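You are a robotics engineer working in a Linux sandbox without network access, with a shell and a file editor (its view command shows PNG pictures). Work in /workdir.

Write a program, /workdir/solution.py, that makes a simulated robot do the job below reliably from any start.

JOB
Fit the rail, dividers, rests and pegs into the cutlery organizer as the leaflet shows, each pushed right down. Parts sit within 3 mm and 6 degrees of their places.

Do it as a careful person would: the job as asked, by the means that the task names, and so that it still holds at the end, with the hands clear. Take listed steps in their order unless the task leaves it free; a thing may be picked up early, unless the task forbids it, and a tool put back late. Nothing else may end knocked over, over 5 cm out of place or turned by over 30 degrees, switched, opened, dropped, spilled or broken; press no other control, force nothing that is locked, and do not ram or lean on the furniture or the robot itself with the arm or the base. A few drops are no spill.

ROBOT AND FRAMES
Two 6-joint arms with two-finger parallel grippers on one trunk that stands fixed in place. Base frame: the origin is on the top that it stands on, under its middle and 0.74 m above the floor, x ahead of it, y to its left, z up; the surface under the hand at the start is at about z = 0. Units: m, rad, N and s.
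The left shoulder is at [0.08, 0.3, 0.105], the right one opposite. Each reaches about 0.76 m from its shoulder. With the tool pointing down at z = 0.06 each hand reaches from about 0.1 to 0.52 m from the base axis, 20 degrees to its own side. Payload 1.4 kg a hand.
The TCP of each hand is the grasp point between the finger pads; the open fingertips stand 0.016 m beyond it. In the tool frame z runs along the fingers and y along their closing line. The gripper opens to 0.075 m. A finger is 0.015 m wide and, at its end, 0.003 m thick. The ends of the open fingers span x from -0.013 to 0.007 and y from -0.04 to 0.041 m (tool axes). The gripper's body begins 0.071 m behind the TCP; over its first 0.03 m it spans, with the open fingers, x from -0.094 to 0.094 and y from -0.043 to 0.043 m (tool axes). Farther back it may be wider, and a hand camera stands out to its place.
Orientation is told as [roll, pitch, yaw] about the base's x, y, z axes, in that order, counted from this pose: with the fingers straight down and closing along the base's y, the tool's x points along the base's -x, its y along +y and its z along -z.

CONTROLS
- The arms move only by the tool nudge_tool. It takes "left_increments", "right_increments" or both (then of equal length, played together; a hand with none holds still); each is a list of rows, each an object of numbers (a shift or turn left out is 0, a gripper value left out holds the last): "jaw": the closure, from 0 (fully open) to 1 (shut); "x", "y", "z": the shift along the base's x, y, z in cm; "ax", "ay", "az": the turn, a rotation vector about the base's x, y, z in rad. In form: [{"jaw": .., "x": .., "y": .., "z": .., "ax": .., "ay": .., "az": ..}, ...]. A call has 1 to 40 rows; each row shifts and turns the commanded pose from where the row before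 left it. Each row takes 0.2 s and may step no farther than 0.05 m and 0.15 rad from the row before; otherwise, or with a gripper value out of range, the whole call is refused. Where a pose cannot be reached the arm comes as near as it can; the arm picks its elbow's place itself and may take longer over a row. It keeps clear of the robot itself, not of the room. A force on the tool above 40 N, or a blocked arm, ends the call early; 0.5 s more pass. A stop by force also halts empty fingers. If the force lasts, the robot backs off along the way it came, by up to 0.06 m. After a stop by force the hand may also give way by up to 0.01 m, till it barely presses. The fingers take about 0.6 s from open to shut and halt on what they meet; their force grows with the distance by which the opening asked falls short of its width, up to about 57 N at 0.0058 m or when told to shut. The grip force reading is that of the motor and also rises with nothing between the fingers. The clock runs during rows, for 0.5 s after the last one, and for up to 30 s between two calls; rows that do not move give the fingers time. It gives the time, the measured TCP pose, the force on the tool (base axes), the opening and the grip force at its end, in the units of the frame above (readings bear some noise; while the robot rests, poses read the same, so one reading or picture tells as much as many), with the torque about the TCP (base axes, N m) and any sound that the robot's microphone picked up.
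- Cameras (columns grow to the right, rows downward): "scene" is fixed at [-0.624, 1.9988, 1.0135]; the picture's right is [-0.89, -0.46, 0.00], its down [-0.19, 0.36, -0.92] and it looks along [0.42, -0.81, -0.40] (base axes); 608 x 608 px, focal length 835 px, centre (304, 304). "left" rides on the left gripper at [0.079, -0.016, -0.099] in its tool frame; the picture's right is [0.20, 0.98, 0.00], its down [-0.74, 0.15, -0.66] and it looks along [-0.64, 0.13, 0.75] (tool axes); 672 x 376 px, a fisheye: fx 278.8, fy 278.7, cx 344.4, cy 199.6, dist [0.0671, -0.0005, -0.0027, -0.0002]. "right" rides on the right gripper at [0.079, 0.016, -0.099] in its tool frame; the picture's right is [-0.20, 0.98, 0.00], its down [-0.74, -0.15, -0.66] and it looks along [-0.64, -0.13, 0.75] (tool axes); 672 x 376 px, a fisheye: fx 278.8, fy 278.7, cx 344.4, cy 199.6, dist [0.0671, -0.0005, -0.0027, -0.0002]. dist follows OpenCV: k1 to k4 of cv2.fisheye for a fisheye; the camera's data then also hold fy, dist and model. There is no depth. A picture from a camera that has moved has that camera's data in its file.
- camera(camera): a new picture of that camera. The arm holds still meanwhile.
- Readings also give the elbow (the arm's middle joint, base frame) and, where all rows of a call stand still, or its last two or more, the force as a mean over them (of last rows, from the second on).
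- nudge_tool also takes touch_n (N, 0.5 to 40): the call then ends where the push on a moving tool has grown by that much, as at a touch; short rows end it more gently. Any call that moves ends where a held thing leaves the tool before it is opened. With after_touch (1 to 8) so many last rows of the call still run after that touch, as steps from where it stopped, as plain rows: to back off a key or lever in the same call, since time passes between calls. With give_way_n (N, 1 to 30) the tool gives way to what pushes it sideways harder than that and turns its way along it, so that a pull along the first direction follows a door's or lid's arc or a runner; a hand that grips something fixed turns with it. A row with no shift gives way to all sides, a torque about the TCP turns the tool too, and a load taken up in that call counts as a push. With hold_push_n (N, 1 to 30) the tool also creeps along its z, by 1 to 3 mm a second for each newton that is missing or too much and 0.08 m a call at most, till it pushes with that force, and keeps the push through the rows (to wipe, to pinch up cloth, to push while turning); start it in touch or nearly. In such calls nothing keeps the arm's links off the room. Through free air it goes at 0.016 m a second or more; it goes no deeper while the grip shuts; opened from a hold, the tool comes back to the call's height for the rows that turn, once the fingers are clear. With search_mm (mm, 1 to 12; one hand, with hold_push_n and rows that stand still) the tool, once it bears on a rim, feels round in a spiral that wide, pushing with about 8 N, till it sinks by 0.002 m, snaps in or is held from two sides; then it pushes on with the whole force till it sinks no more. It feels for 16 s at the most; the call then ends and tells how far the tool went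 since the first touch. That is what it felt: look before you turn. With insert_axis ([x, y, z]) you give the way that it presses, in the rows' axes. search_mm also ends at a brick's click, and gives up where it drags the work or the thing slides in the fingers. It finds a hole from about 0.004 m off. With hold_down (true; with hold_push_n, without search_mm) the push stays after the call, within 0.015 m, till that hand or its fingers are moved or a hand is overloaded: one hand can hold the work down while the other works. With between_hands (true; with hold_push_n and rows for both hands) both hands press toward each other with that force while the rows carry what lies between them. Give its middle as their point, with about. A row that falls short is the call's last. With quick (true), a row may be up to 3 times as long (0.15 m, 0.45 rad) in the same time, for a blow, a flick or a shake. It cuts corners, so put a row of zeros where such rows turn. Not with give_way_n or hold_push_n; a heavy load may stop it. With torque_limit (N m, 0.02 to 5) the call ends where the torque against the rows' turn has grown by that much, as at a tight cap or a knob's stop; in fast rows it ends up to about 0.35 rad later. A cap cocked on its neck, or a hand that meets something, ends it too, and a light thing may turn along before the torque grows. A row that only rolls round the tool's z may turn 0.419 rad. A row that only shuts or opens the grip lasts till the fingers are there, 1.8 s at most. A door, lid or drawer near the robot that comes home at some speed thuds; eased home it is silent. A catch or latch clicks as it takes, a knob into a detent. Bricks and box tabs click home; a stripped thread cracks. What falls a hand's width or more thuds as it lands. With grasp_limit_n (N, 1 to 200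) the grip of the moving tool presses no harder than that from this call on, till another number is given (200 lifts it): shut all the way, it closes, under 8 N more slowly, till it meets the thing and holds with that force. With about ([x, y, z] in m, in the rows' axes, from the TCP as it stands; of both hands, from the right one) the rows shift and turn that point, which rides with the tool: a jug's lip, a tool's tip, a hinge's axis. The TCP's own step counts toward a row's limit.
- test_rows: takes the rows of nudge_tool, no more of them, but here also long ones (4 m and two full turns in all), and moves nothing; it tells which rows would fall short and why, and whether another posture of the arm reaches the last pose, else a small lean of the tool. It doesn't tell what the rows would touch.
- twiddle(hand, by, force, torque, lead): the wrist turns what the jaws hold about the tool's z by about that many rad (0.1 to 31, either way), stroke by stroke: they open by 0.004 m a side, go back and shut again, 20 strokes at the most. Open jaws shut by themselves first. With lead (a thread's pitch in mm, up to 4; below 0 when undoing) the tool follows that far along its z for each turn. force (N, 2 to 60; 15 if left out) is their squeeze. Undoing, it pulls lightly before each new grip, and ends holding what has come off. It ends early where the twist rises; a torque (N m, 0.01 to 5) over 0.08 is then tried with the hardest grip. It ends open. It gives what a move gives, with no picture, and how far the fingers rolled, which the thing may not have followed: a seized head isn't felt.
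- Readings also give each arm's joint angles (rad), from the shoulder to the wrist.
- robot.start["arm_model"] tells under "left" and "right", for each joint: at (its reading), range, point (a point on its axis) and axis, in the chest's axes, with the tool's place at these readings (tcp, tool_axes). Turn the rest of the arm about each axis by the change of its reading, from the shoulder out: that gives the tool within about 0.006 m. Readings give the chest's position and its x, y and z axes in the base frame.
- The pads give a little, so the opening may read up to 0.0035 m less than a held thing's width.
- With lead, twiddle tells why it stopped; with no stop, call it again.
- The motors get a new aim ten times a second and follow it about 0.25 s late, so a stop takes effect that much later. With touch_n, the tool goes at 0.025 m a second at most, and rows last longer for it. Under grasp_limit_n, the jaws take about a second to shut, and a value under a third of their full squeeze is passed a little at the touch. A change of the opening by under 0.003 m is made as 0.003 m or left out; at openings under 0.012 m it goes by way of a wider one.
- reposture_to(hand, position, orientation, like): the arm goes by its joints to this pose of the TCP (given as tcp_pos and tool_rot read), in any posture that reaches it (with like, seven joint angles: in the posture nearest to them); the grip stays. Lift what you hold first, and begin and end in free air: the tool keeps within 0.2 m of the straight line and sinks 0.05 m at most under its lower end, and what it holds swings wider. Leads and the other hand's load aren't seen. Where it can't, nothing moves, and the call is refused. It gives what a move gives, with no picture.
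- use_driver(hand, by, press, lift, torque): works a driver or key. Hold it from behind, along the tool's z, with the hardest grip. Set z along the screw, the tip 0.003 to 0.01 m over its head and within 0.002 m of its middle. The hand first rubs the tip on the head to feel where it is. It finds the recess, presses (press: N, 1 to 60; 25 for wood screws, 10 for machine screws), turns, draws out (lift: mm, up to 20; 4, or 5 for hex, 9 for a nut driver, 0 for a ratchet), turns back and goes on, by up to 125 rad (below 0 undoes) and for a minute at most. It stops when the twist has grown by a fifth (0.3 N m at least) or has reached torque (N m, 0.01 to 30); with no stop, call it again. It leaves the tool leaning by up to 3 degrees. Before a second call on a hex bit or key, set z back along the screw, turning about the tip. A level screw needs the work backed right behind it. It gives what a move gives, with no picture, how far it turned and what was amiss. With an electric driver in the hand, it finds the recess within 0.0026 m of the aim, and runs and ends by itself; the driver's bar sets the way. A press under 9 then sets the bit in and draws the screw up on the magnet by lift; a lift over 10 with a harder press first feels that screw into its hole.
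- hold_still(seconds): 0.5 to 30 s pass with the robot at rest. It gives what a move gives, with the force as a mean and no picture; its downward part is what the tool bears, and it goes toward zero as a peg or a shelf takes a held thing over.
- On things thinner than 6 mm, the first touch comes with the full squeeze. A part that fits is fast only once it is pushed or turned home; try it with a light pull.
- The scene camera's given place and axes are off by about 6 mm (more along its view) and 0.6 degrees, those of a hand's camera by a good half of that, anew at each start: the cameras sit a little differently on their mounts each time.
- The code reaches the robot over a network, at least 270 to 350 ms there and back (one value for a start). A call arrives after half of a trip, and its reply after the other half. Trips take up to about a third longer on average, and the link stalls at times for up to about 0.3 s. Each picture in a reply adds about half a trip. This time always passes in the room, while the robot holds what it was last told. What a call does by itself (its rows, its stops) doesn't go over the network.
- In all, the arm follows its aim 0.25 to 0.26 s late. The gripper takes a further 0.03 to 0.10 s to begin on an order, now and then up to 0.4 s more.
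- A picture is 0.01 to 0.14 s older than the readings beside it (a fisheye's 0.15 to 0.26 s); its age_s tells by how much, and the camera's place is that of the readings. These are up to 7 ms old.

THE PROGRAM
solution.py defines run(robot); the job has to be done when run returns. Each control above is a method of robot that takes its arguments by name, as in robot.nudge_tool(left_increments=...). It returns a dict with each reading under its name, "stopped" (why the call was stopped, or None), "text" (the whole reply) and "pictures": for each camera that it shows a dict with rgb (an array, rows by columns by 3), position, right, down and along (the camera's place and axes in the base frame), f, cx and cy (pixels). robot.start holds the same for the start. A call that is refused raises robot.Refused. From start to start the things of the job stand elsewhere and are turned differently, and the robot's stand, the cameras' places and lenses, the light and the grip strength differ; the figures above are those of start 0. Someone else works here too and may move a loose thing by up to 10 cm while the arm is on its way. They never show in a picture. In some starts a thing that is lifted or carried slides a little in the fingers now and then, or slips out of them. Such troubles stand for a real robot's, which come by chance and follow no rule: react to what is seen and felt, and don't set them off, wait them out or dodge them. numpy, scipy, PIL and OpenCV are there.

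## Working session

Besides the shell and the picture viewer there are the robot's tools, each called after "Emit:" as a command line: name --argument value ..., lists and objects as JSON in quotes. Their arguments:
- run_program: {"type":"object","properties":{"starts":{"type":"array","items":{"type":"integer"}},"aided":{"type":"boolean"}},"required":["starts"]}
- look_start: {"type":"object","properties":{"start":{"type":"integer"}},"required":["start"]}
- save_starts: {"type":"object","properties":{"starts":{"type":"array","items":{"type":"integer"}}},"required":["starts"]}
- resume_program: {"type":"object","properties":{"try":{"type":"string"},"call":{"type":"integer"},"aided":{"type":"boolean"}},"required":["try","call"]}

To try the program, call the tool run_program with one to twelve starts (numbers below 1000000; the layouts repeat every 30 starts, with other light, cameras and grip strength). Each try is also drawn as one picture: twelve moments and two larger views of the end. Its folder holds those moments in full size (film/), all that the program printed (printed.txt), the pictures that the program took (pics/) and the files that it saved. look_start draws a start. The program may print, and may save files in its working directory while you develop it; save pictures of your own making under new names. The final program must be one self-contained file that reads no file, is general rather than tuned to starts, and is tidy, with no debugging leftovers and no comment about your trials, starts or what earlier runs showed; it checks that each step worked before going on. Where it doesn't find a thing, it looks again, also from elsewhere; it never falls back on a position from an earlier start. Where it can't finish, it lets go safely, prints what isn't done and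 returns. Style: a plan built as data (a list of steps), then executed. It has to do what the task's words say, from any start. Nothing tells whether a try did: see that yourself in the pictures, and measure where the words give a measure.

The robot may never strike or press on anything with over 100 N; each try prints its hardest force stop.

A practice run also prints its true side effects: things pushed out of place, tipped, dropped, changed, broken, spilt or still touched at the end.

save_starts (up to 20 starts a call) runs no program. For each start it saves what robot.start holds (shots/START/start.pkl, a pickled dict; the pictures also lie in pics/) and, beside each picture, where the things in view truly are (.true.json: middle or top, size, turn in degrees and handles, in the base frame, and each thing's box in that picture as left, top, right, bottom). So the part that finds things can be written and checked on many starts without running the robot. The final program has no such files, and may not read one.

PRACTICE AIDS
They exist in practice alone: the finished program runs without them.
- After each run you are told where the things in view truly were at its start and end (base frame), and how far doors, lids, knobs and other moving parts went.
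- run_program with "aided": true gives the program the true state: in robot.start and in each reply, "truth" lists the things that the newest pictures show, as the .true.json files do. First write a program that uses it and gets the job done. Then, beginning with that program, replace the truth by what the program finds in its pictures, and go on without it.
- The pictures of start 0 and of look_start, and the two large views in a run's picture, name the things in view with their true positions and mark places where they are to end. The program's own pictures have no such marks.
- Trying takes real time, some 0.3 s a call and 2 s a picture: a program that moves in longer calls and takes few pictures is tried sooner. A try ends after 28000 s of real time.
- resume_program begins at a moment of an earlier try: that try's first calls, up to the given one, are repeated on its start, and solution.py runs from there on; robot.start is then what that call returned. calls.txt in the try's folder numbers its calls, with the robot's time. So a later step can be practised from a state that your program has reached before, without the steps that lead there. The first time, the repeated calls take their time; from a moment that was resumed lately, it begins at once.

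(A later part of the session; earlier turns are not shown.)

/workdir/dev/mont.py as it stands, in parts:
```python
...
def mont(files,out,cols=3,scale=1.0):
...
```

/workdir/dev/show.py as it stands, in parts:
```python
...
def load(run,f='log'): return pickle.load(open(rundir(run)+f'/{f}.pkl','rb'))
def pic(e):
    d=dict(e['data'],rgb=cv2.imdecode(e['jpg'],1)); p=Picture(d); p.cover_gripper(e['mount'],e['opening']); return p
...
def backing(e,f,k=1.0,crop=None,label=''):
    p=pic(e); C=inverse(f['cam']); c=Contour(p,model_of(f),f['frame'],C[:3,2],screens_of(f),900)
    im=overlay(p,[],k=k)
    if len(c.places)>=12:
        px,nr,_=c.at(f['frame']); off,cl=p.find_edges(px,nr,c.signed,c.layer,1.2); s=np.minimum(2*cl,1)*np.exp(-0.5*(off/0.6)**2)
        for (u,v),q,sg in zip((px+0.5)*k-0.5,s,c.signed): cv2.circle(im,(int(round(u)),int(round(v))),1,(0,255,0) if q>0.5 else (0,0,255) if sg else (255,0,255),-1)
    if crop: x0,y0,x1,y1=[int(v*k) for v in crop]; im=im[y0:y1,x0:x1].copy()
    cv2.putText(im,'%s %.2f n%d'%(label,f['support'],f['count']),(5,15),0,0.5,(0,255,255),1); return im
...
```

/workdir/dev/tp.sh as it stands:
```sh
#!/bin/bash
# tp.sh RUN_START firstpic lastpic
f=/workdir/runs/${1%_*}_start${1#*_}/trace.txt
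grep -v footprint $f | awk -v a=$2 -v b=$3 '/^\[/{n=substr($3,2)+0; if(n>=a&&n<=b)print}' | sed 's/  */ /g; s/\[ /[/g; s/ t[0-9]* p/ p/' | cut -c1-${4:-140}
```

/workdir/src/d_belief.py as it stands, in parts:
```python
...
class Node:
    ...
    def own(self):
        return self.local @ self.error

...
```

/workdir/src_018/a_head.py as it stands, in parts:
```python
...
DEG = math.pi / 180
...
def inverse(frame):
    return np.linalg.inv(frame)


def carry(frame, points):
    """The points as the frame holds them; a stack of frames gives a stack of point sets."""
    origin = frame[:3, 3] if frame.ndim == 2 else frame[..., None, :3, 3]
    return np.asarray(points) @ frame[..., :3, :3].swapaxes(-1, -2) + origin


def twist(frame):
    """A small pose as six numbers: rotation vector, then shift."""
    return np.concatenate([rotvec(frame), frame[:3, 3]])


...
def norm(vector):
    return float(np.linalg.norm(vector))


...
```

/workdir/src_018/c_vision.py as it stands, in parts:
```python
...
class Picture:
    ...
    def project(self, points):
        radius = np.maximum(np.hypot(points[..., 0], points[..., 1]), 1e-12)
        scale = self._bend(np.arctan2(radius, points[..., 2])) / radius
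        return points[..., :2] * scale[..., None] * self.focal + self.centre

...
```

```bash
cd /workdir; dev/tp.sh 023_47 82 88; echo; dev/tp.sh 023_47 102 112; echo; dev/tp.sh 023_47 136 142; echo; dev/tp.sh 023_45 103 108; grep "meet the other" runs/023_start46/trace.txt | cut -c1-400
```

```text
[361 p82] fit organizer 0.74 n900 c2 [-0.2 0.2 -2. -0.2 0.3 0.1] 
[361 p82] watch [-0.2 0.1 -0.4 -0.2 -0.2 -0.5] F[-0.1 1.3 14.1] w17.1
[365 p83] fit organizer 0.73 n900 c7 [-0.5 0.8 1.4 0.1 -0. 0.2] 
[365 p83] fit rest 0.67 n137 c1 [0.3 0.5 0. 0. 0. -0.5] 
[365 p83] fit =========== rest 2
[365 p83] plan 
[365 p83] pick rest left cost 13.5 at [173.8 -63.7 10.3] tool [6. -0. 27.] tilt 0.00
[367 p84] fit organizer 0.69 n899 c3 [1.6 1.3 -1. 0.3 -0.2 -0.2] 
[367 p84] fit board 0.74 n784 c2 [-0.1 -0.2 -0. 0. 0. 0. ] 
[367 p84] fit rest 0.32 n277 c1 [-0.5 -0.8 -0.3 0. 0. -0.1] REJECT
[367 p84] TROUBLE in pick the rest isn't where it was
[367 p84] back_off 
[370 p84] find rest
[370 p84] find_part rest [173.8 -63.6 10.3]
[372 p85] fit board 0.77 n899 c3 [-0.9 -1.4 1.4 -0.3 0.2 -0.1] 
[374 p86] fit board 0.71 n900 c3 [-2.1 -1.1 -0.2 -0.2 0.3 -0.1] 
[374 p86] examine [168. -58.8 20. ]
[376 p87] fit rest 0.61 n141 c1 [-1.1 -1.3 -0.6 -1.8 -0.1 3.6] 
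[376 p87] plan 
[376 p87] pick rest right cost 16.6 at [271.2 -318.3 10.1] tool [0. 0. 27.] tilt 0.20
[379 p88] fit rest 0.87 n315 c5 [-2.7 -0.8 -0.6 -0.2 0.4 -0.2] 

[450 p102] fit organizer 0.76 n900 c3 [-0.5 0.4 0.7 0.1 0. 0.1] 
[450 p102] fit rest 0.70 n152 c1 [-0.2 -0.1 -0. -0.1 0. -0.8] 
[450 p102] fit =========== rest 3
[450 p102] plan 
[450 p102] pick rest right cost 17.0 at [173.2 -62.9 10.3] tool [0. 0. 27.] tilt 0.10
[454 p103] fit organizer 0.81 n900 c5 [1.6 1. -2.6 0.1 -0.6 -0.1] 
[454 p103] fit board 0.75 n565 c5 [0.1 -0.6 0.6 -0.1 0.1 0.1] 
[454 p103] fit rest 0.37 n319 c1 [0.8 0.7 0.4 0.1 -0. -0.2] REJECT
[454 p103] TROUBLE in pick the rest isn't where it was
[454 p103] back_off 
[454 p103] find rest
[454 p103] find_part rest [173.1 -62.9 10.3]
[458 p104] fit board 0.75 n900 c1 [-0.9 -0.4 0.2 -0.2 0.1 0.1] 
[458 p104] examine [174.3 -64.1 20. ]
[460 p105] fit rest 0.39 n270 c1 [-1.2 0.8 -0.3 -2.2 0.1 4.3] REJECT
[462 p106] fit rest 0.43 n258 c3 [-1.4 -1.1 -2.4 -0.6 -0.2 1. ] REJECT
[462 p106] examine [159.1 -47.2 20. ]
[464 p107] fit rest 0.47 n198 c2 [-0.2 1.1 -0.4 3.2 -0. -5.9] REJECT
[466 p108] fit rest 0.53 n135 c1 [-1.7 -0. -0.4 -1.3 -0. 2.7] 
[466 p108] plan 
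[466 p108] pick rest left cost 16.9 at [173. -65.2 10.3] tool [12. -0. 27.] tilt 0.00
[468 p109] fit organizer 0.66 n900 c2 [0.9 0.5 -0.1 0.2 -0. -0.2] 
[468 p109] fit board 0.71 n799 c2 [-0.2 0.1 -0.4 0.1 -0. -0. ] 
[468 p109] fit rest 0.37 n284 c7 [2.3 -1.2 1. 0.2 0. -0.4] REJECT
[468 p109] TROUBLE in pick the rest isn't where it was
[468 p109] back_off 
[471 p109] find rest
[471 p109] find_part rest [173.2 -64.9 10.3]
[473 p110] fit board 0.73 n900 c2 [0.2 -1.7 0.6 -0.3 0. -0. ] 
[473 p110] examine [170.6 -66. 20. ]
[475 p111] examine [160.6 -45.4 20. ]
[477 p112] fit rest 0.38 n287 c1 [1.9 0.5 0.2 0.4 -0.1 -0.5] REJECT

[535 p136] fit board 0.81 n172 c3 [-1.2 0.8 0.8 0.2 -0.1 0.1] 
[535 p136] TROUBLE in find_part a rest can't be found
[535 p136] TROUBLE in find a rest can't be found
[535 p136] back_off 
[535 p136] find rest
[535 p136] find_part rest [173.2 -64.9 -1000. ]
[535 p136] examine [171.3 -53.4 20. ]
[537 p137] fit rest 0.53 n195 c0 [-1.6 0.4 0. -0.1 0. -0.8] 
[537 p137] plan 
[537 p137] pick rest left cost 12.3 at [168.4 -56. 10. ] tool [12. -0. 27.] tilt 0.00
[540 p138] fit organizer 0.70 n900 c2 [-1.3 -0.4 -0.4 0.1 0. 0.1] 
[540 p138] fit board 0.70 n500 c3 [0.8 -0.4 -0.3 0. -0. -0.1] 
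[540 p138] fit rest 0.37 n291 c2 [0.5 1.3 0. 0. 0. -0.3] REJECT
[540 p138] TROUBLE in pick the rest isn't where it was
[540 p138] back_off 
[540 p138] find rest
[540 p138] find_part rest [168.6 -56. 10. ]
[542 p139] fit board 0.74 n900 c4 [1.5 -1.4 1.3 -0.3 -0.1 0.1] 
[544 p140] fit board 0.71 n363 c6 [-3. -0.4 -0.4 -0. 0.3 -0.3] 
[544 p140] examine [175.6 -66.3 20. ]
[546 p141] fit rest 0.58 n206 c3 [-2.1 1.1 -1.3 3.7 -0. -7.1] 
[546 p141] plan 
[546 p141] pick rest right cost 18.5 at [176. -63.6 10.3] tool [-6. 0. 27.] tilt 0.20
[549 p142] fit organizer 0.82 n900 c3 [0.7 2. -1.5 0.2 -0.2 -0.3] 
[549 p142] fit board 0.72 n900 c4 [-0.2 -0.4 0. 0. 0. 0. ] 
[549 p142] fit rest 0.52 n204 c1 [1. 2. 0.6 -0.8 -0. 1.6] WIDE 

[456 p103] fit organizer 0.76 n900 c4 [-0.1 -0.9 0.7 -0.2 0.1 0. ] 
[456 p103] fit rest 0.56 n155 c2 [-0.7 -0.1 -0.1 0. 0. 0.8] 
[456 p103] fit =========== rest 3
[456 p103] plan 
[456 p103] pick rest left cost 10.0 at [210.3 -19.2 10.1] tool [6. -0. 27.] tilt 0.20
[458 p104] fit board 0.71 n900 c1 [0.2 -0.5 -0.2 -0.1 -0.1 -0.1] 
[458 p104] fit rest 0.04 n232 c0 [0.3 -0.2 -0. 0. 0. 0. ] REJECT
[458 p104] TROUBLE in pick the rest isn't where it was
[458 p104] back_off 
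[458 p104] find rest
[458 p104] find_part rest [210.3 -19.2 10.1]
[458 p104] examine [42.8 99.3 20. ]
[460 p105] fit rest 0.75 n265 c1 [-0.5 1. -0.4 0.1 0.2 -4.1] 
[460 p105] plan 
[460 p105] pick rest left cost 8.6 at [30.3 109.2 10. ] tool [6. -0. 23.] tilt 0.30
[462 p106] fit organizer 0.61 n660 c1 [-1.5 0.3 -0.1 -0. 0.1 -0.1] 
[462 p106] fit board 0.63 n419 c1 [0. 0.2 -0.1 -0. -0.1 -0.1] 
[462 p106] fit rest 0.70 n326 c1 [-0.3 0.2 -0.3 -0. 0.1 -0.1] 
[465 p107] fit rest 0.77 n114 c3 [-2.3 -0. -0.7 0.1 0.8 -0.2] 
[467 p108] fit rest 0.82 n115 c6 [-0.4 -0.1 -0.2 -0.1 0.1 -0. ] 
[467 p108] pick done, slid [0.1 -0.5 0.2 -1.2 0.1 -0.4] w17.3
[467 p108] put 
[467 p108] destination organizer [307.6 281.8 15.3]
[468 p108] insert organizer [307.6 281.8 15.3]
[400 t1035 p90] STOP/SOUND None ['left hand out of reach, approached as far as the arm can: row 24 (row 24: the arm would meet the other arm; short by 0.007 m and 0.017 rad)', "left joints allow a turn about the tool's z of: [0.0, -0.873]"]
```

```bash
cd /workdir; grep -E "pick rest|examine|fit rest .*n[0-9]{3}" runs/023_start45/trace.txt | head -12 | cut -c1-130; cd dev; python3 - <<'E'
from show import *
L=load('023_47')
def crop(i,k=3):
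    e=L[i]; f=[f for f in e['fits'] if f['things'][f['thing']][0]=='rest'][-1]
    p=pic(e); c=p.project(carry(f['frame'],[0,0,0.015])); return (max(0,c[0]-60),max(0,c[1]-50),c[0]+60,c[1]+50),f
ims=[]
for i in (84,87,103,105,109,142):
    c,f=crop(i); ims.append(backing(L[i],f,3,c,str(i)))
mont(ims,'/workdir/pics/a.png',3)
print([t for t in L[84]['truth'] if 'rest' in t['name']])
print([t for t in L[142]['truth'] if 'rest' in t['name']])
E
```

```text
[21 t89 p9] examine [204.8 -17.6  20. ]
[23 t93 p10]    fit rest 0.45 n153 c4 [ 5.4 -2.2  2.1  0.2 -2.9 -0.2]  REJECT
[25 t96 p11]    fit rest 0.72 n250 c11 [-2.6  3.7  2.7  0.2 -0.5 18.4]  
[25 t96 p11] examine [ 92.7 -15.1  20. ]
[27 t102 p12]    fit rest 0.64 n202 c5 [ 0.5 -0.6 -0.4 -1.2  0.  -4.9]  
[29 t107 p13] examine [192.9 -19.9  20. ]
[31 t110 p14]    fit rest 0.70 n148 c1 [-1.6 -1.5 -0.   0.1 -0.  -4.9]  
[347 t947 p80] pick rest left cost 10.9 at [ 92.1 -16.3  10. ] tool [ 0.  0. 23.] tilt 0.50
[350 t958 p81]    fit rest 0.69 n326 c4 [ 1.3 -1.4 -1.2  0.1  0.3 -0.1]  
[353 t965 p82]    fit rest 0.71 n120 c4 [-1.5 -0.3 -0.1 -0.8  0.2 -0.3]  
[355 t971 p83]    fit rest 0.84 n120 c2 [ 0.   0.3  0.1  0.1  0.1 -0.4]  
[357 t978 p84]    fit rest 0.76 n127 c1 [ 0.2 -0.1  0.   0.  -0.   0. ]  
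[{'name': 'cutlery rest', 'centre': [0.161, -0.059, 0.02], 'size': [0.046, 0.018, 0.04], 'yaw': 137.0, 'tilt': 27, 'foot_top_z': [-0.008, 0.048]}, {'name': 'cutlery rest', 'centre': [0.365, 0.346, 0.025], 'size': [0.046, 0.018, 0.04], 'yaw': -94.0, 'tilt': 0, 'foot_top_z': [0.006, 0.045]}, {'name': 'cutlery rest', 'centre': [0.261, -0.323, 0.02], 'size': [0.046, 0.018, 0.04], 'yaw': -80.0, 'tilt': 0, 'foot_top_z': [0.0, 0.04]}]
[{'name': 'cutlery rest', 'centre': [0.161, -0.059, 0.02], 'size': [0.046, 0.018, 0.04], 'yaw': 137.0, 'tilt': 27, 'foot_top_z': [-0.008, 0.048]}, {'name': 'cutlery rest', 'centre': [0.365, 0.346, 0.025], 'size': [0.046, 0.018, 0.04], 'yaw': -94.0, 'tilt': 0, 'foot_top_z': [0.006, 0.045]}, {'name': 'cutlery rest', 'centre': [0.361, 0.286, 0.025], 'size': [0.046, 0.018, 0.04], 'yaw': -94.0, 'tilt': 0, 'foot_top_z': [0.006, 0.045]}]
```

View /workdir/pics/a.png

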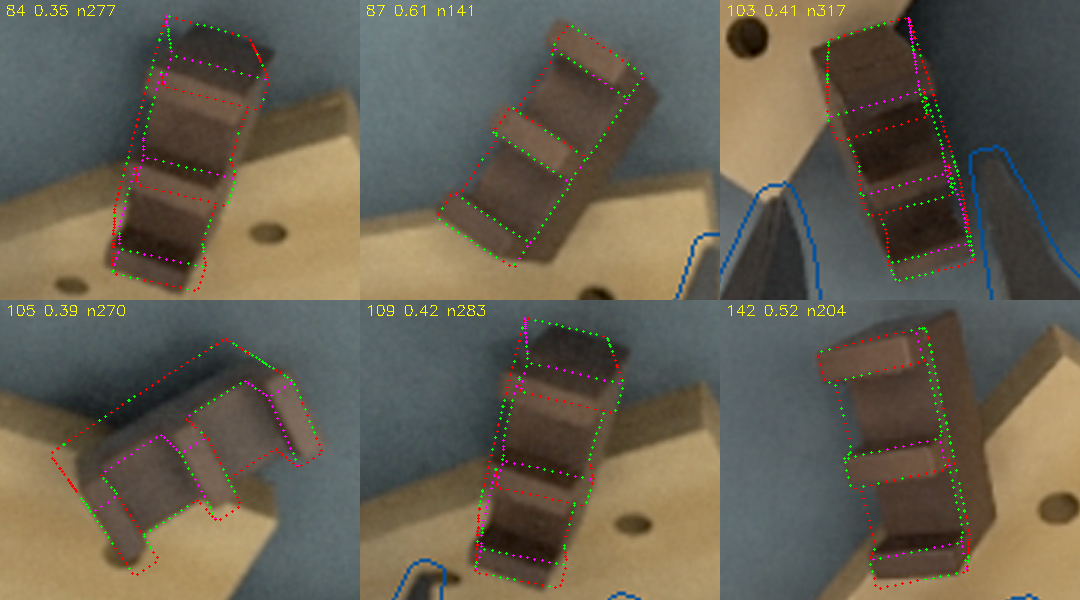

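```bash
cd /workdir; cat src/h_plan.py src/d_belief.py
```

```text
# ---------------------------------------------------------------- grips and places

PLAY = 7 * MM
CLEAR = 40 * MM
LEG_COST = 6.0

Grip = collections.namedtuple("Grip", "tool width cost")

# One carry of a part. `places` are its seat, its origin and the stopovers, `to_go` the cost left from each.
Leg = collections.namedtuple("Leg", "cost part hand grip places to_go")
SEAT, ORIGIN = 0, 1


def tool_at(x, z, yaw, tilt):
    """A tool pose in a part's frame: the TCP at x, z (mm), the wrist tilted toward the camera's side."""
    return flat(x * MM, 0, yaw, z * MM) @ turn(y=-tilt) @ DOWN


def tilt_cost(tilt):
    return ((tilt - 0.2) / 0.4) ** 2


def plate_grips(length, notches):
    """Grips on a plate's faces. The camera should see enough of the plate to tell where its far end is,
    and an end or a notch, to tell if it slides."""
    def cost(x, ahead):
        shown = min(80, length / 2 - x * ahead)
        marked = any(15 < (mark - x) * ahead < 70 for mark in (-length / 2, *notches, length / 2))
        return 1.5 * ((length / 2 + abs(x)) / shown / 3) ** 2 + 4 * (not marked) + (x / 120) ** 2

    reach = length / 2 - 22
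    return [Grip(tool_at(x, 35, yaw, tilt), 6 * MM, cost(x, -math.cos(yaw)) + tilt_cost(tilt))
            for x in np.linspace(-reach, reach, 1 + 2 * max(2, round(reach / 14)))
            if all(abs(x - notch) > 16 for notch in notches)
            for yaw in (0, math.pi) for tilt in (-0.3, -0.1, 0.05, 0.2, 0.35, 0.5, 0.62)]


def end_grip(z, tilt):
    """A grip on a rest's two ends, from above or from its side; one halfway between stands a lying rest up."""
    return Grip(shift(0, -10 * MM * np.clip(tilt / 0.7, -1, 1)) @ tool_at(0, z, math.pi / 2, tilt), 45.6 * MM, 2)


def prong_grip(x, yaw, tilt):
    """A grip on a lying rest, from its underside to an outer prong, good only to move it to a better spot."""
    return Grip(shift(z=14.9 * MM) @ turn(x=90 * DEG) @ tool_at(x, 10.5, yaw, tilt), 29.8 * MM, 4 + tilt_cost(tilt))


TILTS = np.arange(-27, 28) * 0.075
GRIPS = {
    RAIL: plate_grips(368, SLOTS),
    LONG_DIVIDER: plate_grips(248, ()),
    SHORT_DIVIDER: plate_grips(73, ()),
    PEG: [Grip(tool_at(0, 52, 0, tilt), 17.8 * MM, min(tilt_cost(tilt), 4)) for tilt in TILTS],
    REST: [Grip(tool_at(x, z, 0, tilt), 17.8 * MM, tilt_cost(tilt) + (x / 12) ** 2 + (z - 23) / 8)
           for x in (-12, -6, 0, 6, 12) for z in (23, 27) for tilt in np.arange(-4, 8) * 0.1]
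    + [end_grip(z, tilt) for z in (12, 18, 24) for tilt in TILTS]
    + [prong_grip(x, yaw, tilt) for x in (-19, 19) for yaw in (0, math.pi) for tilt in (0, 0.2, 0.4)],
}


class Place:
    """A pose for a part of this shape, in a fixture or on the table.

    `gates` are the heights above it at which the part must pass a narrow spot on its way down,
    and `rise` is the height at which it is free.
    """

    def __init__(self, shape, fixture, local):
        self.shape, self.fixture, self.local = shape, fixture, local
        in_tray, pinned = fixture is not None and fixture.shape is TRAY, shape in PINNED
        self.rise = (RIM - FLOOR + 6 + PIN * pinned) * MM if in_tray else CLEAR
        if fixture is None:
            self.gates = []
        elif pinned:
            self.gates = [44 * MM, PIN * MM] if in_tray and shape is REST else [PIN * MM]
        elif in_tray:
            self.gates = [44 * MM] if shape is RAIL else [44 * MM, 22 * MM]
        else:
            self.gates = [15 * MM]

    @property
    def frame(self):
        return self.local if self.fixture is None else self.fixture.frame @ self.local

    def nearest_turn(self, frame):
        return min(self.shape.turns, key=lambda other: norm(self.frame @ other - frame))

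    def holds(self, part):
        off = inverse(self.frame @ self.nearest_turn(part.frame)) @ part.frame
        askew = norm(rotvec(off)) * (part.shape is not PEG)
        return part.parent is self.fixture and norm(off[:3, 3]) < 2.5 * MM and askew < 4 * DEG


class Planner:
    """Chooses the hand and the grip for a part, and stopovers where no single grip will do.

    It shuns tool poses like those in `failures`, at which something has gone wrong.
    """

    def __init__(self, bench):
        self.bench, self.room = bench, bench.room
        self.failures = {hand: [] for hand in bench.hands}

    def efforts(self, hand, part, places, grips, least_gap=0.8 * MM):
        """How hard each grip is at each place and each of the part's turns; infinite where it can't be done."""
        tools = np.array([place.frame for place in places])[:, None, None] @ part.shape.turns @ np.array([[grip.tool] for grip in grips])
        widths, rises = np.array([grip.width for grip in grips]), np.array([place.rise for place in places])
        result = np.full(tools.shape[:3], np.inf)
        index = np.argwhere((tools[..., 2, 2] < -0.4) & (abs(tools[..., 2, 1]) < 0.2))
        for chunk in np.array_split(index, 1 + len(index) // 300):
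            low = tools[tuple(chunk.T)]
            joints = hand.solve(np.array([low, low + np.multiply.outer(rises[chunk[:, 0]], shift(z=1) - shift())]))
            slack = hand.slack(joints).min(0)
            good = slack > 0.025
            if good.any():
                gap = self.room.gap(hand, joints[0, good], widths[chunk[good, 1]] + 2 * PLAY, skip=[part])
                cost = (0.1 / slack[good]) ** 2 + (7 * MM / (np.maximum(gap, 0) + 2 * MM)) ** 2 + 3 * np.maximum(-gap, 0) / MM
                cost += (low[good, 2, 1] / 0.1) ** 2 + 2 * LEG_COST * hand.cramp(joints[:, good]).max(0)
                for failed in self.failures[hand]:
                    cost += LEG_COST * np.exp(-(((low[good] - failed) * (2, 2, 2, 50)) ** 2).sum((1, 2)))
                result[tuple(chunk[good].T)] = np.where(gap > least_gap, cost, np.inf)
        return result

    def table(self, part, places, wanted):
        """Efforts at the best turn, by place, hand and grip; grips that aren't wanted are left infinite."""
        grips = GRIPS[part.shape]
        result = np.full((len(places), *wanted.shape), np.inf)
        for k, hand in enumerate(self.room.hands):
            if wanted[k].any() and places:
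                result[:, k, wanted[k]] = self.efforts(hand, part, places, list(itertools.compress(grips, wanted[k]))).min(2)
        return result + [grip.cost / 2 for grip in grips]

    def free(self, part, places):
        """Those of the places at which the part would be clear of all else."""
        def is_free(place):
            balls = np.hstack([carry(place.frame, part.shape.balls[:, :3]), part.shape.balls[:, 3:]])
            gap = self.room.ball_gaps(balls, self.room.solids([part, place.fixture])).min()
            return gap > (8 if place.fixture else 18) * MM and (abs(balls[:, 1] - self.bench.middle) < TABLE_REACH).all()

        return list(filter(is_free, places))

    def table_spots(self, part, attitude):
        spots = itertools.product((0.11, 0.16, 0.23, 0.3, 0.37), np.arange(-0.56, 0.57, 0.07), np.arange(0, 360, 45) * DEG)
        return self.free(part, [Place(part.shape, None, flat(x, self.bench.middle + y, yaw) @ attitude) for x, y, yaw in spots])

    def stopovers(self, part):
        """Free holes for a part with a pin; free spots on the table for one that can stay as it lies or stands."""
        places, shape = [], part.shape
        if shape in PINNED:
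            yaws = np.arange(0, 180, 22.5 if shape is REST else 180) * DEG
            places += self.free(part, [Place(shape, self.bench.board, flat(x, y, yaw, z)) for x, y, _, z in BOARD.holes for yaw in yaws])
        if shape not in PINNED or part.frame[2, 2] < 0.5:
            places += self.table_spots(part, min(ATTITUDES[shape], key=lambda attitude: norm(attitude[2, :3] - part.frame[2, :3])))
        return places

    def last_resorts(self, part):
        """Spots at which a held part can be laid on the table, however it lies in the fingers."""
        attitude = tool_at(0, 0, 0, 0.2) @ part.own
        lowest = (carry(attitude, part.shape.balls[:, :3])[:, 2] - part.shape.balls[:, 3]).min()
        return self.table_spots(part, shift(z=max(-lowest, 20 * MM)) @ attitude)

    @staticmethod
    def tolls(part, places):
        return np.array([2 * norm(place.frame[:2, 3] - part.frame[:2, 3]) + (place.fixture is None) for place in places])

    def first_leg(self, part, seat, stages):
        """The first leg of the cheapest way to the seat with up to so many legs; its cost is infinite if there is none."""
        grips, places = GRIPS[part.shape], [seat, Place(part.shape, part.parent, part.own)]
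        wanted = np.ones((len(self.room.hands), len(grips)), bool)
        efforts = self.table(part, places, wanted)
        if stages > 1:
            places += self.stopovers(part)
            wanted = wanted if stages > 2 else np.isfinite(efforts).any(0)
            efforts = np.concatenate([efforts, self.table(part, places[2:], wanted)])
        to_go = np.where(np.arange(len(places)) == SEAT, 0, np.inf)
        for _ in range(stages):
            costs = efforts + (efforts + to_go[:, None, None]).min(0) + LEG_COST
            to_go = np.minimum(to_go, costs.min((1, 2)) + self.tolls(part, places))
        side, number = np.unravel_index(costs[ORIGIN].argmin(), costs[ORIGIN].shape)
        hand, grip = self.room.hands[side], grips[number]
        best_turn = part.shape.turns[self.efforts(hand, part, [places[ORIGIN]], [grip]).argmin()]
        return Leg(to_go[ORIGIN], part, hand, grip._replace(tool=best_turn @ grip.tool), places, to_go)

    def plan(self, parts, seat):
        """The first leg for whichever of these parts is easiest to bring to the seat."""
        for stages in (1, 2, 3):
            best = min((self.first_leg(part, seat, stages) for part in parts), key=lambda leg: leg.cost)
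            if best.cost < (stages + 1) * LEG_COST + 3 * stages - 1:
                break
        if not np.isfinite(best.cost):
            raise Trouble(f"no grip brings a {parts[0].name} to its place")
        return best

    def destination(self, leg):
        """Where to take the part as it now lies in the hand."""
        part, grip = leg.part, leg.grip._replace(tool=inverse(leg.part.own))
        costs = self.efforts(leg.hand, part, leg.places, [grip], -2 * MM)[:, 0] + leg.to_go[:, None]
        places = leg.places
        for spares, toll in ((self.stopovers, 3), (self.last_resorts, 5)):
            if costs.min() > leg.cost + toll * LEG_COST and (spare := spares(part)):
                extra = self.efforts(leg.hand, part, spare, [grip])[:, 0] + self.tolls(part, spare)[:, None]
                places, costs = places + spare, np.vstack([costs, extra + leg.cost + (toll - 0.5) * LEG_COST])
        if not np.isfinite(costs.min()):
            raise Trouble(f"the {part.name} can't be set down as it is held")
        number, best_turn = np.unravel_index(costs.argmin(), costs.shape)
        return Place(part.shape, places[number].fixture, places[number].local @ part.shape.turns[best_turn])

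# ---------------------------------------------------------------- what is known

class Belief:
    """One Kalman filter over the pose errors of all nodes: arm joints, cameras and things."""

    def __init__(self):
        self.nodes, self.covariance = [], np.zeros((0, 0))

    def relation(self, viewer, node):
        """The node's pose in the viewer's frame, and how its twist there depends on the errors."""
        back = inverse(viewer.frame)
        return back @ node.frame, adjoint(back) @ (node.jacobian() - viewer.jacobian())

    def save(self):
        return self.covariance.copy(), [dict(vars(node)) for node in self.nodes]

    def restore(self, saved):
        self.covariance, states = saved
        for node, state in zip(self.nodes, states):
            vars(node).update(state)

    def doubt(self, jacobian):
        return jacobian @ self.covariance @ jacobian.T

    def absorb(self, jacobian, doubt, step, information):
        """Take in a fit that moved by `step` from a guess with covariance `doubt`."""
        link = self.covariance @ jacobian.T
        corrections = link @ np.linalg.solve(doubt, step)
        self.covariance -= link @ np.linalg.solve(np.eye(6) + information @ doubt, information) @ link.T
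        self.covariance = (self.covariance + self.covariance.T) / 2
        for node in self.nodes:
            node.error = node.error @ untwist(corrections[node.slots])


class Node:
    """A frame that hangs on a parent frame by a nominal pose and an estimated error."""

    def __init__(self, belief, parent, local, doubt):
        self.belief, self.slots = belief, slice(6 * len(belief.nodes), 6 * len(belief.nodes) + 6)
        belief.nodes.append(self)
        belief.covariance = np.pad(belief.covariance, (0, 6))
        self.put(parent, local, doubt)

    @property
    def own(self):
        return self.local @ self.error

    @property
    def frame(self):
        return self.own if self.parent is None else self.parent.frame @ self.own

    def jacobian(self):
        result = np.zeros((6, len(self.belief.covariance))) if self.parent is None else self.parent.jacobian()
        result[:, self.slots] += adjoint(self.frame)
        return result

    def put(self, parent, local, doubt):
        """Forget what was known of this node and start from a new guess."""
        self.parent, self.local, self.error = parent, local, np.eye(4)
        self.fade(0, doubt)

    def fade(self, kept, doubt):
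        """Let the error drift: keep this share of it, and fill its covariance up toward `doubt`."""
        self.error = untwist(kept * twist(self.error))
        self.belief.covariance[self.slots] *= kept
        self.belief.covariance[:, self.slots] *= kept
        self.blur((1 - kept ** 2) * doubt)

    def blur(self, doubt):
        self.belief.covariance[self.slots, self.slots] += doubt


class Thing(Node):
    """A solid on the table, in a fixture or in a hand."""

    def __init__(self, belief, name, shape, parent, local, doubt):
        super().__init__(belief, parent, local, doubt)
        self.name, self.shape = name, shape

    def balls_in(self, frame):
        return np.hstack([carry(inverse(frame) @ self.frame, self.shape.balls[:, :3]), self.shape.balls[:, 3:]])
```

```bash
cd /workdir; cat src/e_hand.py src/f_room.py
```

```text
# ---------------------------------------------------------------- arms

UPPER_ARM, FOREARM, WRIST, TOOL = 0.264, (0.245, 0.06), 0.074, np.array([0.044, 0, 0.1663])
DOWN = pose(turn=np.diag([-1.0, 1.0, -1.0]))
FLANGE = DOWN @ pose(TOOL)
JOINT_AXES = np.eye(3)[[2, 1, 1, 1, 0, 2]]
JOINT_SPINS = np.array([np.pad(skew(axis), (0, 1)) for axis in JOINT_AXES])
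JOINT_PLACES = np.array([shift(), shift(0.02), shift(z=UPPER_ARM), shift(FOREARM[0], 0, FOREARM[1]), shift(z=-WRIST), shift()])
JOINT_DOUBTS = (1.0, 1.2, 1.2, 3.0, 1.5, 1.5)
STRAIGHT_ELBOW = math.atan2(FOREARM[1], FOREARM[0]) - math.pi / 2
WANDER = spread(0.25, 1.0)
FULL_OPENING = 75.5 * MM
MOST_TRIM = np.array([0.02, 0.04, 0.06, 0.04, 0.025, 0.025])

# A tremor of the joints that hardly moves the TCP, but keeps their friction from holding the tool off its way.
TREMOR = np.array([0.008, 0.014, -0.014, 0.014, -0.014, -0.014])

# Balls (x, y, z, radius) that outline a finger, the gripper's body and the camera, in the tool frame.
FINGER_BALLS = MM * np.vstack([
    along([(6, 1.5, 15, 1.4), (6, 6, -12, 1.5), (6, 10, -20, 2), (5, 22, -50, 3), (5, 23, -64, 4)], 6),
    along([(6, 1.5, -4, 1.5), (5, 3, -60, 3)], 9),
    along([(-3.6, 1.5, 15, 1.4), (-17.5, 1.5, 1, 1.5), (-29.5, 3, -17, 2), (-44, 5, -31, 3), (-64, 7, -48, 4),
           (-92, 9, -66, 5)], 7),
    along([(-8, 4, -4, 1.5), (-12, 8, -22, 2), (-28, 15, -50, 4)], 9)])
BODY_BALLS = MM * np.vstack([
    along([(6, -40, -72, 8), (-96, -40, -72, 8), (-96, 40, -72, 8), (6, 40, -72, 8), (6, -40, -72, 8)], 18),
    [(x, y, -86, 24) for x in (-78, -44, -10) for y in (-25, 0, 25)],
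    [(-43, 0, z, 38) for z in (-115, -145, -175)]])
CAMERA_BALLS = MM * np.array([(87, 16, -110, 21), (62, 12, -120, 13), (40, 9, -120, 13), (18, 6, -120, 13)])
NO_BALLS = np.zeros((0, 4))
ARM_RADIUS = 0.04


def links(joints):
    angles = np.asarray(joints)[..., None, None]
    return JOINT_PLACES + np.sin(angles) * JOINT_SPINS + (1 - np.cos(angles)) * (JOINT_SPINS @ JOINT_SPINS)


class Hand:
    """An arm with its gripper and camera.

    Joint angles are kept as turns about JOINT_AXES. A pose is "read" as the motors report it,
    or "true" as the belief has it. The robot is told only steps, and its soft joints sag, so `aim`
    holds the angles at which the arm would now rest in free air, and is trimmed by the readings.
    The kinematics take single poses or stacks of them.
    """

    def __init__(self, robot, belief, name):
        self.robot, self.name, self.side = robot, name, 1 if name == "left" else -1
        self.foot = np.array([0.06, 0.3 * self.side, 0.105])
        ranges = np.array(robot.start["arm_model"][name]["range"])
        self.low, self.high = np.sort([self._turns(column) for column in ranges.T], axis=0)
        self.low[2] = STRAIGHT_ELBOW + 0.25
        self.chain = [Node(belief, None, pose(self.foot), spread((0.5, 1.0, 0.3), 5))]
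        for axis, doubt in zip(JOINT_AXES, JOINT_DOUBTS):
            self.chain.append(Node(belief, self.chain[-1], np.eye(4), spread(axis * doubt + 0.05, 0.4)))
        self.tool = Node(belief, self.chain[-1], FLANGE, WANDER)
        mount = turn(z=-self.side * 11.67 * DEG) @ turn(y=-41.07 * DEG) @ turn(z=90 * DEG)
        self.camera = Node(belief, self.tool, shift(0.0792, -0.0163 * self.side, -0.099) @ mount, spread(0.35, (2, 2, 4.5)))
        self.home = np.array([1.15 * self.side, -0.15, 0.0, -0.4, 0.0, 0.0])
        self.joints = self.load = self.view = None
        self.take(robot.start)
        self.reset_aim()

    def _turns(self, angles):
        heading, shoulder, _, elbow, bend, swing, roll = angles
        return np.array([-self.side * heading, shoulder, elbow - math.pi / 2, bend - math.pi / 2,
                         self.side * (swing - math.pi / 2), self.side * roll])

    def take(self, reply):
        """Follow the readings of a reply."""
        joints = self._turns(reply[self.name + "_joint angles"])
        if self.joints is not None:
            self.tool.fade(math.exp(-norm(joints - self.joints) / 0.8), WANDER)
        self.joints = joints
        for node, link in zip(self.chain[1:], links(joints)):
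            node.local = link
        self.opening = reply[self.name + "_gripper_width"]
        self.force = np.array(reply[self.name + "_ft_force"])
        if norm(self.force) > 8:
            self.tool.blur(WANDER * (norm(self.force) / 12) ** 2)

    def reset_aim(self):
        self.aim, self.trim = self.joints, np.zeros(6)

    def trim_aim(self):
        """Take in what the arm falls short by in free air; the limit keeps an unseen contact from building up."""
        trim = self.trim + 0.6 * (self.joints - self.aim)
        trim /= max(1, (abs(trim) / MOST_TRIM).max())
        self.aim, self.trim = self.aim + trim - self.trim, trim

    def lag(self):
        """The twist by which the tool is off its aim, in the tool's frame."""
        return twist(inverse(self.read_pose(self.aim)) @ self.read_pose(self.joints))

    def read_pose(self, joints):
        return functools.reduce(np.matmul, np.moveaxis(links(joints), -3, 0), pose(self.foot)) @ FLANGE

    def true_frames(self, joints):
        """The true frames of the foot, of the six joints and of the tool."""
        frames = [self.chain[0].frame]
        for node, link in zip(self.chain[1:], np.moveaxis(links(joints), -3, 0)):
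            frames.append(frames[-1] @ link @ node.error)
        return frames + [frames[-1] @ FLANGE @ self.tool.error]

    def true_pose(self, joints):
        return self.true_frames(joints)[-1]

    def _joints_for(self, read):
        x, y, z = np.moveaxis(read[..., :3, 3] - read[..., :3, :3] @ TOOL - self.foot, -1, 0)
        heading = np.arctan2(y, x)
        rows = np.moveaxis((read @ DOWN)[..., :3, :3], (-2, -1), (0, 1))
        ahead, aside = np.cos(heading) * rows[0] + np.sin(heading) * rows[1], np.cos(heading) * rows[1] - np.sin(heading) * rows[0]
        pitch = np.arctan2(ahead[2], rows[2, 2])
        out, up = np.hypot(x, y) - JOINT_PLACES[1, 0, 3] + WRIST * np.sin(pitch), z + WRIST * np.cos(pitch)
        forearm = math.hypot(*FOREARM)
        bend = np.arccos(np.clip((out ** 2 + up ** 2 - UPPER_ARM ** 2 - forearm ** 2) / (2 * UPPER_ARM * forearm), -1, 1))
        shoulder = np.arctan2(out, up) - np.arctan2(forearm * np.sin(bend), UPPER_ARM + forearm * np.cos(bend))
        elbow = bend + STRAIGHT_ELBOW
        return np.stack([heading, shoulder, elbow, pitch - shoulder - elbow,
                         np.arcsin(np.clip(-aside[2], -1, 1)), np.arctan2(aside[0], aside[1])], -1)

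    def solve(self, goal):
        """Joint angles that truly bring the tool to `goal`; out of reach, their slack is negative."""
        joints = self._joints_for(goal)
        for _ in range(3):
            joints = self._joints_for(goal @ inverse(self.true_pose(joints)) @ self.read_pose(joints))
        return joints

    def reaches(self, joints):
        return ((joints > self.low) & (joints < self.high)).all(-1)

    def slack(self, joints):
        """How far the nearest joint is from its stop; a nearly straight elbow counts as one, for it is inexact."""
        return np.minimum(np.minimum(joints - self.low, self.high - joints).min(-1), 0.6 * (joints[..., 2] - self.low[2] - 0.25))

    def cramp(self, joints):
        """From 0 to 1, how likely the robot is to hold the hand back for coming too near the arm's own foot."""
        palm = carry(self.read_pose(joints), [(-0.02, 0, -0.045)])[..., 0, :] - self.foot * (1, 1, 0)
        gap = np.linalg.norm(palm - np.clip(palm, (0, -0.03, 0), (0, 0.03, 0.046)), axis=-1)
        return np.clip((0.142 - gap) / 0.024, 0, 1)

    def balls(self, joints, opening, load):
        """Balls (x, y, z, radius) round the gripper with its load, the forearm and the upper arm."""
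        frames, body = self.true_frames(joints), np.vstack([BODY_BALLS, CAMERA_BALLS * (1, -self.side, 1, 1), load])
        shut = np.vstack([FINGER_BALLS, FINGER_BALLS * (1, -1, 1, 1), body])
        sides = np.repeat([(0, 0.5, 0), (0, -0.5, 0), (0, 0, 0)], [len(FINGER_BALLS)] * 2 + [len(body)], axis=0)
        shoulder, elbow, wrist = (frame[..., :3, 3] for frame in frames[2:5])
        groups = ((carry(frames[-1], shut[:, :3] + np.multiply.outer(opening, sides)), shut[:, 3:]),
                  (np.linspace(wrist, elbow, 6, axis=-2), ARM_RADIUS), (np.linspace(elbow, shoulder, 6, axis=-2), ARM_RADIUS))
        return [np.concatenate([centres, radii + 0 * centres[..., :1]], -1) for centres, radii in groups]

    def load_balls(self):
        return NO_BALLS if self.load is None else self.load.balls_in(self.tool.frame)

    def nudge(self, rows, **options):
        try:
            reply = self.robot.nudge_tool(**{self.name + "_increments": rows}, **options)
        except self.robot.Refused as refusal:
            raise Trouble(f"the {self.name} arm refused to move: {refusal}") from refusal
        self.take(reply)
        if reply["stopped"] or "out of reach" in reply["text"]:
            self.reset_aim()
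            raise Trouble(f"the {self.name} arm was stopped: {reply['stopped'] or 'out of reach'}")

    def play(self, path=(), jaw=None, pace=1.0, pause=0):
        """Move the aim through a list of joint angles, then stand still for `pause` rows."""
        poses = [self.read_pose(self.aim)]
        for start, end in zip([self.aim, *path], path):
            count = 1
            while True:
                steps = self.read_pose(np.linspace(start, end, count + 1))
                size = max(max(norm(b[:3, 3] - a[:3, 3]) / 0.04, norm(rotvec(b @ inverse(a))) / 0.13)
                           for a, b in zip(steps, steps[1:])) / pace
                if size <= 1:
                    break
                count = max(count + 1, math.ceil(count * size))
            poses.extend(steps[1:])
        shifts = np.diff([np.round(frame[:3, 3] * 100, 2) for frame in poses], axis=0)  # the robot takes whole 0.1 mm
        rows = [dict(zip(("x", "y", "z", "ax", "ay", "az"), map(float, (*step, *rotvec(b @ inverse(a))))))
                for step, a, b in zip(shifts, poses, poses[1:])] + [{"x": 0.0} for _ in range(pause)]
        rows = rows or [{}]
        if jaw is not None:
            rows[0]["jaw"] = min(1.0, max(0.0, 1 - jaw / FULL_OPENING))
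        for first in range(0, len(rows), 40):
            self.nudge(rows[first:first + 40])
        self.aim = path[-1] if len(path) else self.aim

    def creep(self, poses):
        """Move the tool exactly through these true poses, one to a row, with a tremor that dies away at the end."""
        path = self.solve(np.array([*poses] + [poses[-1]] * max(3, 8 - len(poses))))
        if not self.reaches(path).all():
            raise Trouble(f"the {self.name} arm is at the end of its reach")
        beats = np.arange(len(path))[::-1]
        self.play(list(path + np.outer((-1) ** beats * np.minimum(beats / 5, 1), TREMOR)), pause=1)


# ---------------------------------------------------------------- room to move

MAST = Shape([(-38, 38, -38, 38, 0, 66), (-250, 30, -34, 34, 0, 900)], rods=[(0, 0, 52, 0, 44)])
ARM_BASE = Shape([(-38, 38, -102, 102, 0, 12), (-42, 42, -42, 42, 0, 130)])
RESTING_ARM = Shape([(-60, 50, -85, 50, 100, 450), (0, 260, 0, 500, 200, 450)])
LEAFLET = Shape([(0, 200, -320, 320, 0, 310)])
UNSEEN = Shape([(-100, 700, -900, 900, 0, 95), (530, 700, -900, 900, 0, 300),
                (-300, 0, 420, 900, 0, 900), (-300, 0, -900, -420, 0, 900)])
SURROUNDINGS = Shape([(680, 900, -1200, 1200, 0, 900), (-300, 0, 720, 1200, 0, 900), (-300, 0, -1200, -720, 0, 900)])
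LEAFLET_LEAN = 26 * DEG
FAR = 0.025
BERTHS = (0.024, 0.015, 0.007)
RAISE = np.array([0, -0.8, 0.1, 0.2, 0, 0])


class Room:
    """Tells how near an arm would come to the table, the things and the robot, and finds ways round them.

    Only one arm works at a time; the other is taken to be at its home.
    """

    def __init__(self, hands, things):
        self.hands, self.things = hands, things
        self.robot = [(MAST, np.eye(4))] + [(ARM_BASE, shift(*hand.foot[:2])) for hand in hands]
        self.fences = [(UNSEEN, np.eye(4))]
        self.random = np.random.default_rng(0)

    def solids(self, skip=()):
        return self.robot + self.fences + [(thing.shape, thing.frame) for thing in self.things if thing not in skip]

    @staticmethod
    def ball_gaps(balls, solids):
        """The gap between each ball and the nearest solid; gaps over FAR are told as FAR."""
        centres, radii = balls[..., :3], balls[..., 3]
        gaps = np.full(radii.shape, FAR)
        low, high = (centres - radii[..., None]).reshape(-1, 3).min(0), (centres + radii[..., None]).reshape(-1, 3).max(0)
        for shape, frame in solids:
            corners = carry(frame, shape.corners)
            if (corners.min(0) < high + FAR).all() and (corners.max(0) > low - FAR).all():
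                gaps = np.minimum(gaps, shape.distance(carry(inverse(frame), centres), FAR + radii) - radii)
        return gaps

    def gap(self, hand, joints, opening, load=NO_BALLS, skip=()):
        """The smallest gap round the arm at each of a stack of joint angles."""
        gripper, forearm, upper_arm = hand.balls(joints, opening, load)
        balls = np.concatenate([gripper, forearm], -2)
        other_arm = RESTING_ARM, np.diag([1, -hand.side, 1, 1]) @ shift(hand.foot[0], abs(hand.foot[1]))
        gaps = np.minimum(self.ball_gaps(balls, self.solids(skip) + [other_arm]), balls[..., 2] - balls[..., 3])
        offsets = gripper[..., None, :3] - upper_arm[..., None, :, :3]
        own = np.sqrt(np.einsum("...k,...k", offsets, offsets)).min(-1) - gripper[..., 3] - ARM_RADIUS
        return np.minimum(gaps.min(-1), own.min(-1))

    def gap_now(self, hand):
        return self.gap(hand, hand.joints, hand.opening, hand.load_balls(), [hand.load])

    def route(self, hand, goal, opening, berth):
        """Joint angles that lead to the goal with a berth that narrows only toward the ends, or None."""
        load, skip = hand.load_balls(), [hand.load]
        ends = np.array([hand.aim, goal])
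        end_poses = hand.true_pose(ends)
        end_gaps = self.gap(hand, ends, opening, load, skip)
        probes = np.vstack([[(0, 0, 0), (0.09, 0, -0.11), (-0.09, 0, -0.07)], load[::max(1, len(load) // 4), :3]])

        def free(a, b):
            sweep = np.linalg.norm(np.diff(carry(hand.true_pose(np.linspace(a, b, 5)), probes), axis=0), axis=2).sum(0).max()
            steps = np.linspace(a, b, 3 + int(sweep / 0.008))
            away = np.linalg.norm(hand.true_pose(steps)[:, None, :3, 3] - end_poses[:, :3, 3], axis=2)
            needed = np.minimum((end_gaps - 0.7 * MM + 0.25 * np.maximum(away - 0.03, 0)).min(1), berth)
            return all((self.gap(hand, steps[some], opening, load, skip) >= needed[some]).all()
                       for some in (slice(2, None, 5), slice(None)))

        if free(*ends):
            return [goal]
        trees = [[[ends[0]]], [[ends[1]]]]
        for attempt in range(300):
            side = attempt % 2
            if attempt < 8:
                stem, joints = trees[side][0], hand.solve(shift(z=0.025 * (attempt // 2 + 1)) @ end_poses[side])
            else:
                stem = trees[side][self.random.integers(len(trees[side]))]
                jump = self.random.uniform(0.03, min(0.6, 0.1 + attempt / 300)) * (RAISE + 0.5 * self.random.standard_normal(6))
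                joints = np.clip(stem[-1] + jump, hand.low + 0.07, hand.high - 0.07)
            if hand.slack(joints) < 0.02 or not free(stem[-1], joints):
                continue
            trees[side].append(stem + [joints])
            partners = sorted(trees[1 - side], key=lambda branch: 0.05 * norm(branch[-1] - joints) - hand.true_pose(branch[-1])[2, 3])
            for partner in partners[:2]:
                if free(joints, partner[-1]):
                    path = (stem + [joints] + partner[::-1])[::1 - 2 * side]
                    for k in range(len(path) - 2, 0, -1):
                        if free(path[k - 1], path[k + 1]):
                            del path[k]
                    return path[1:]
        return None

    def paced(self, hand, path, opening):
        """The path cut into steps of one row each, the shorter the nearer the arm is to something."""
        corners = np.array([hand.aim, *path])
        fine = np.vstack([np.linspace(a, b, 2 + int(norm(b - a) / 0.02))[1:] for a, b in zip(corners, corners[1:])])
        places = hand.true_pose(np.vstack([corners[:1], fine]))[:, :3, 3]
        lengths = np.maximum(np.linalg.norm(np.diff(places, axis=0), axis=1),
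                             0.25 * abs(np.diff(fine, axis=0, prepend=corners[:1])).max(1))
        to_corner = np.linalg.norm(places[1:, None] - hand.true_pose(corners)[:, :3, 3], axis=2).min(1)
        strides = np.minimum(1.5 * self.gap(hand, fine, opening, hand.load_balls(), [hand.load]), 0.01 + 0.6 * to_corner)
        rows = np.append(0, np.cumsum(lengths / np.clip(strides, 0.007, 0.035)))
        marks = np.linspace(0, rows[-1], math.ceil(rows[-1]) + 1)[1:]
        return list(np.stack([np.interp(marks, rows, column) for column in np.vstack([corners[:1], fine]).T], 1))

    def travel(self, hand, goal, jaw=None):
        """Take the arm to these joint angles, after the other has gone home."""
        for other in self.hands:
            if other is not hand and goal is not hand.home and norm(other.aim - other.home) > 0.12:
                self.travel(other, other.home)
        opening = max(hand.opening, jaw or 0)
        for berth in BERTHS:
            path = self.route(hand, goal, opening, berth)
            if path:
                hand.play(self.paced(hand, path, opening), jaw=jaw, pause=2)
                return hand.reset_aim()
        raise Trouble(f"no free way for the {hand.name} arm")
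```

```bash
cd /workdir/dev; cat > e3.py <<'E'
from show import *
import sys
for d in sorted(glob.glob('/workdir/runs/0*_start*/log.pkl')):
    run=d.split('/')[-2]
    if int(run[:3])<int(sys.argv[1]): continue
    try: L=pickle.load(open(d,'rb'))
    except Exception as e: continue
    ev=[]; prev=None
    for i,e in enumerate(L):
        k=e.get('load')
        if k is None: prev=None; continue
        tool=e['cam']@inverse(e['mount']); own=inverse(tool)@e['things'][k][1]
        if prev is not None and prev[0]==k:
            t=twist(own@inverse(prev[1]))
            if norm(t[3:])>0.004 or norm(t[:3])>3*DEG: ev.append('p%d %s x%.0f z%.0f r%.0f'%(i,e['things'][k][0][:5],t[3]*1000,t[5]*1000,t[1]/DEG))
        prev=(k,own)
    print(run,len(L),'; '.join(ev[:8]))
E
python3 e3.py 18
```

```text
018_start1 165 p34 long  x-0 z-1 r3; p35 long  x-0 z-0 r3; p56 long  x0 z1 r-6
018_start12 155 p20 rail x0 z0 r-3; p101 rest x-0 z-0 r-72; p102 rest x0 z0 r72; p107 rest x-9 z-3 r-27; p108 rest x7 z11 r15; p109 rest x3 z-4 r0; p110 rest x-4 z-2 r12; p120 rest x-2 z-1 r6
018_start2 199 p18 rail x1 z6 r4; p87 long  x0 z1 r-4; p96 long  x-0 z3 r-7; p97 long  x1 z0 r-5; p99 long  x0 z0 r-4; p100 long  x1 z-0 r-4; p149 rest x-12 z-5 r-20; p150 rest x6 z11 r21
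018_start3 144 p27 rail x3 z4 r2; p92 rest x1 z-4 r-2; p94 rest x0 z0 r71; p95 rest x-3 z-3 r12; p96 rest x-3 z-1 r17; p97 rest x0 z-0 r-72; p108 rest x9 z-3 r-72; p109 rest x2 z-1 r-4
018_start4 154 p51 long  x3 z-0 r3; p53 long  x1 z1 r-5; p56 long  x0 z1 r-4; p72 long  x1 z-1 r-3; p81 long  x0 z-0 r3; p82 long  x0 z-1 r4; p83 long  x0 z-1 r4; p84 long  x0 z-0 r4
018_start5 251 p25 rail x1 z1 r-4; p193 rest x4 z5 r-66; p194 rest x3 z1 r4; p223 rest x-15 z-11 r-29; p224 rest x11 z11 r18; p225 rest x1 z-4 r8; p227 rest x-4 z5 r67; p240 rest x-0 z0 r-72
018_start6 174 p128 peg x4 z6 r-7; p129 peg x-6 z-3 r7
018_start7 154 p34 long  x0 z-2 r3; p39 long  x0 z0 r-4; p44 long  x0 z0 r-4; p49 long  x0 z0 r-4; p54 long  x-0 z1 r-4; p65 long  x-0 z1 r5; p68 long  x-1 z-1 r3; p74 long  x-1 z0 r4
020_start11 101 p78 rest x-3 z3 r-3; p79 rest x2 z-1 r4
020_start3 194 p98 rest x3 z5 r-9; p99 rest x-0 z3 r6; p119 peg x-1 z-5 r2; p120 peg x2 z4 r-2; p135 peg x0 z-8 r-3; p139 peg x-2 z2 r6; p142 peg x2 z4 r-3; p174 peg x4 z-5 r-2
021_start1 167 p22 rail x1 z1 r-6; p74 short x1 z4 r-1
021_start11 177 p77 rest x-3 z4 r-0; p95 rest x0 z-0 r-12; p96 rest x-0 z-0 r12; p116 rest x-0 z-2 r3
021_start12 159 
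021_start2 170 p68 short x4 z9 r-2; p114 rest x-2 z2 r4
021_start5 155 p46 long  x-0 z1 r-5; p47 long  x1 z0 r-5; p48 long  x1 z0 r-4; p49 long  x2 z0 r-3
021_start7 140 p77 rest x2 z5 r-3
023_start30 155 
023_start34 221 p42 long  x0 z-1 r8; p50 long  x0 z-1 r5; p65 long  x0 z0 r-4; p68 long  x1 z2 r-9; p69 long  x1 z-0 r-3; p71 long  x1 z1 r-5; p74 long  x6 z5 r-12; p75 long  x-8 z-4 r0
023_start38 145 
023_start39 146 p16 rail x2 z0 r4; p18 rail x1 z2 r-4; p21 rail x0 z0 r-5; p24 rail x1 z1 r-6
023_start40 242 
023_start43 165 p25 rail x2 z1 r-4
023_start44 143 
023_start45 158 p20 rail x2 z1 r-6; p23 rail x1 z-1 r-4; p24 rail x-1 z5 r2; p47 long  x-0 z1 r23; p118 peg x-0 z-0 r-12; p119 peg x-0 z-0 r12; p154 peg x0 z-0 r-24
023_start46 149 p23 long  x-1 z-1 r4
023_start47 213 
023_start48 158 p17 rail x2 z2 r3; p26 rail x1 z1 r-4; p109 rest x2 z5 r-0; p138 peg x-0 z-0 r12; p139 peg x-0 z0 r-12
023_start49 141 p55 short x2 z3 r-5
```

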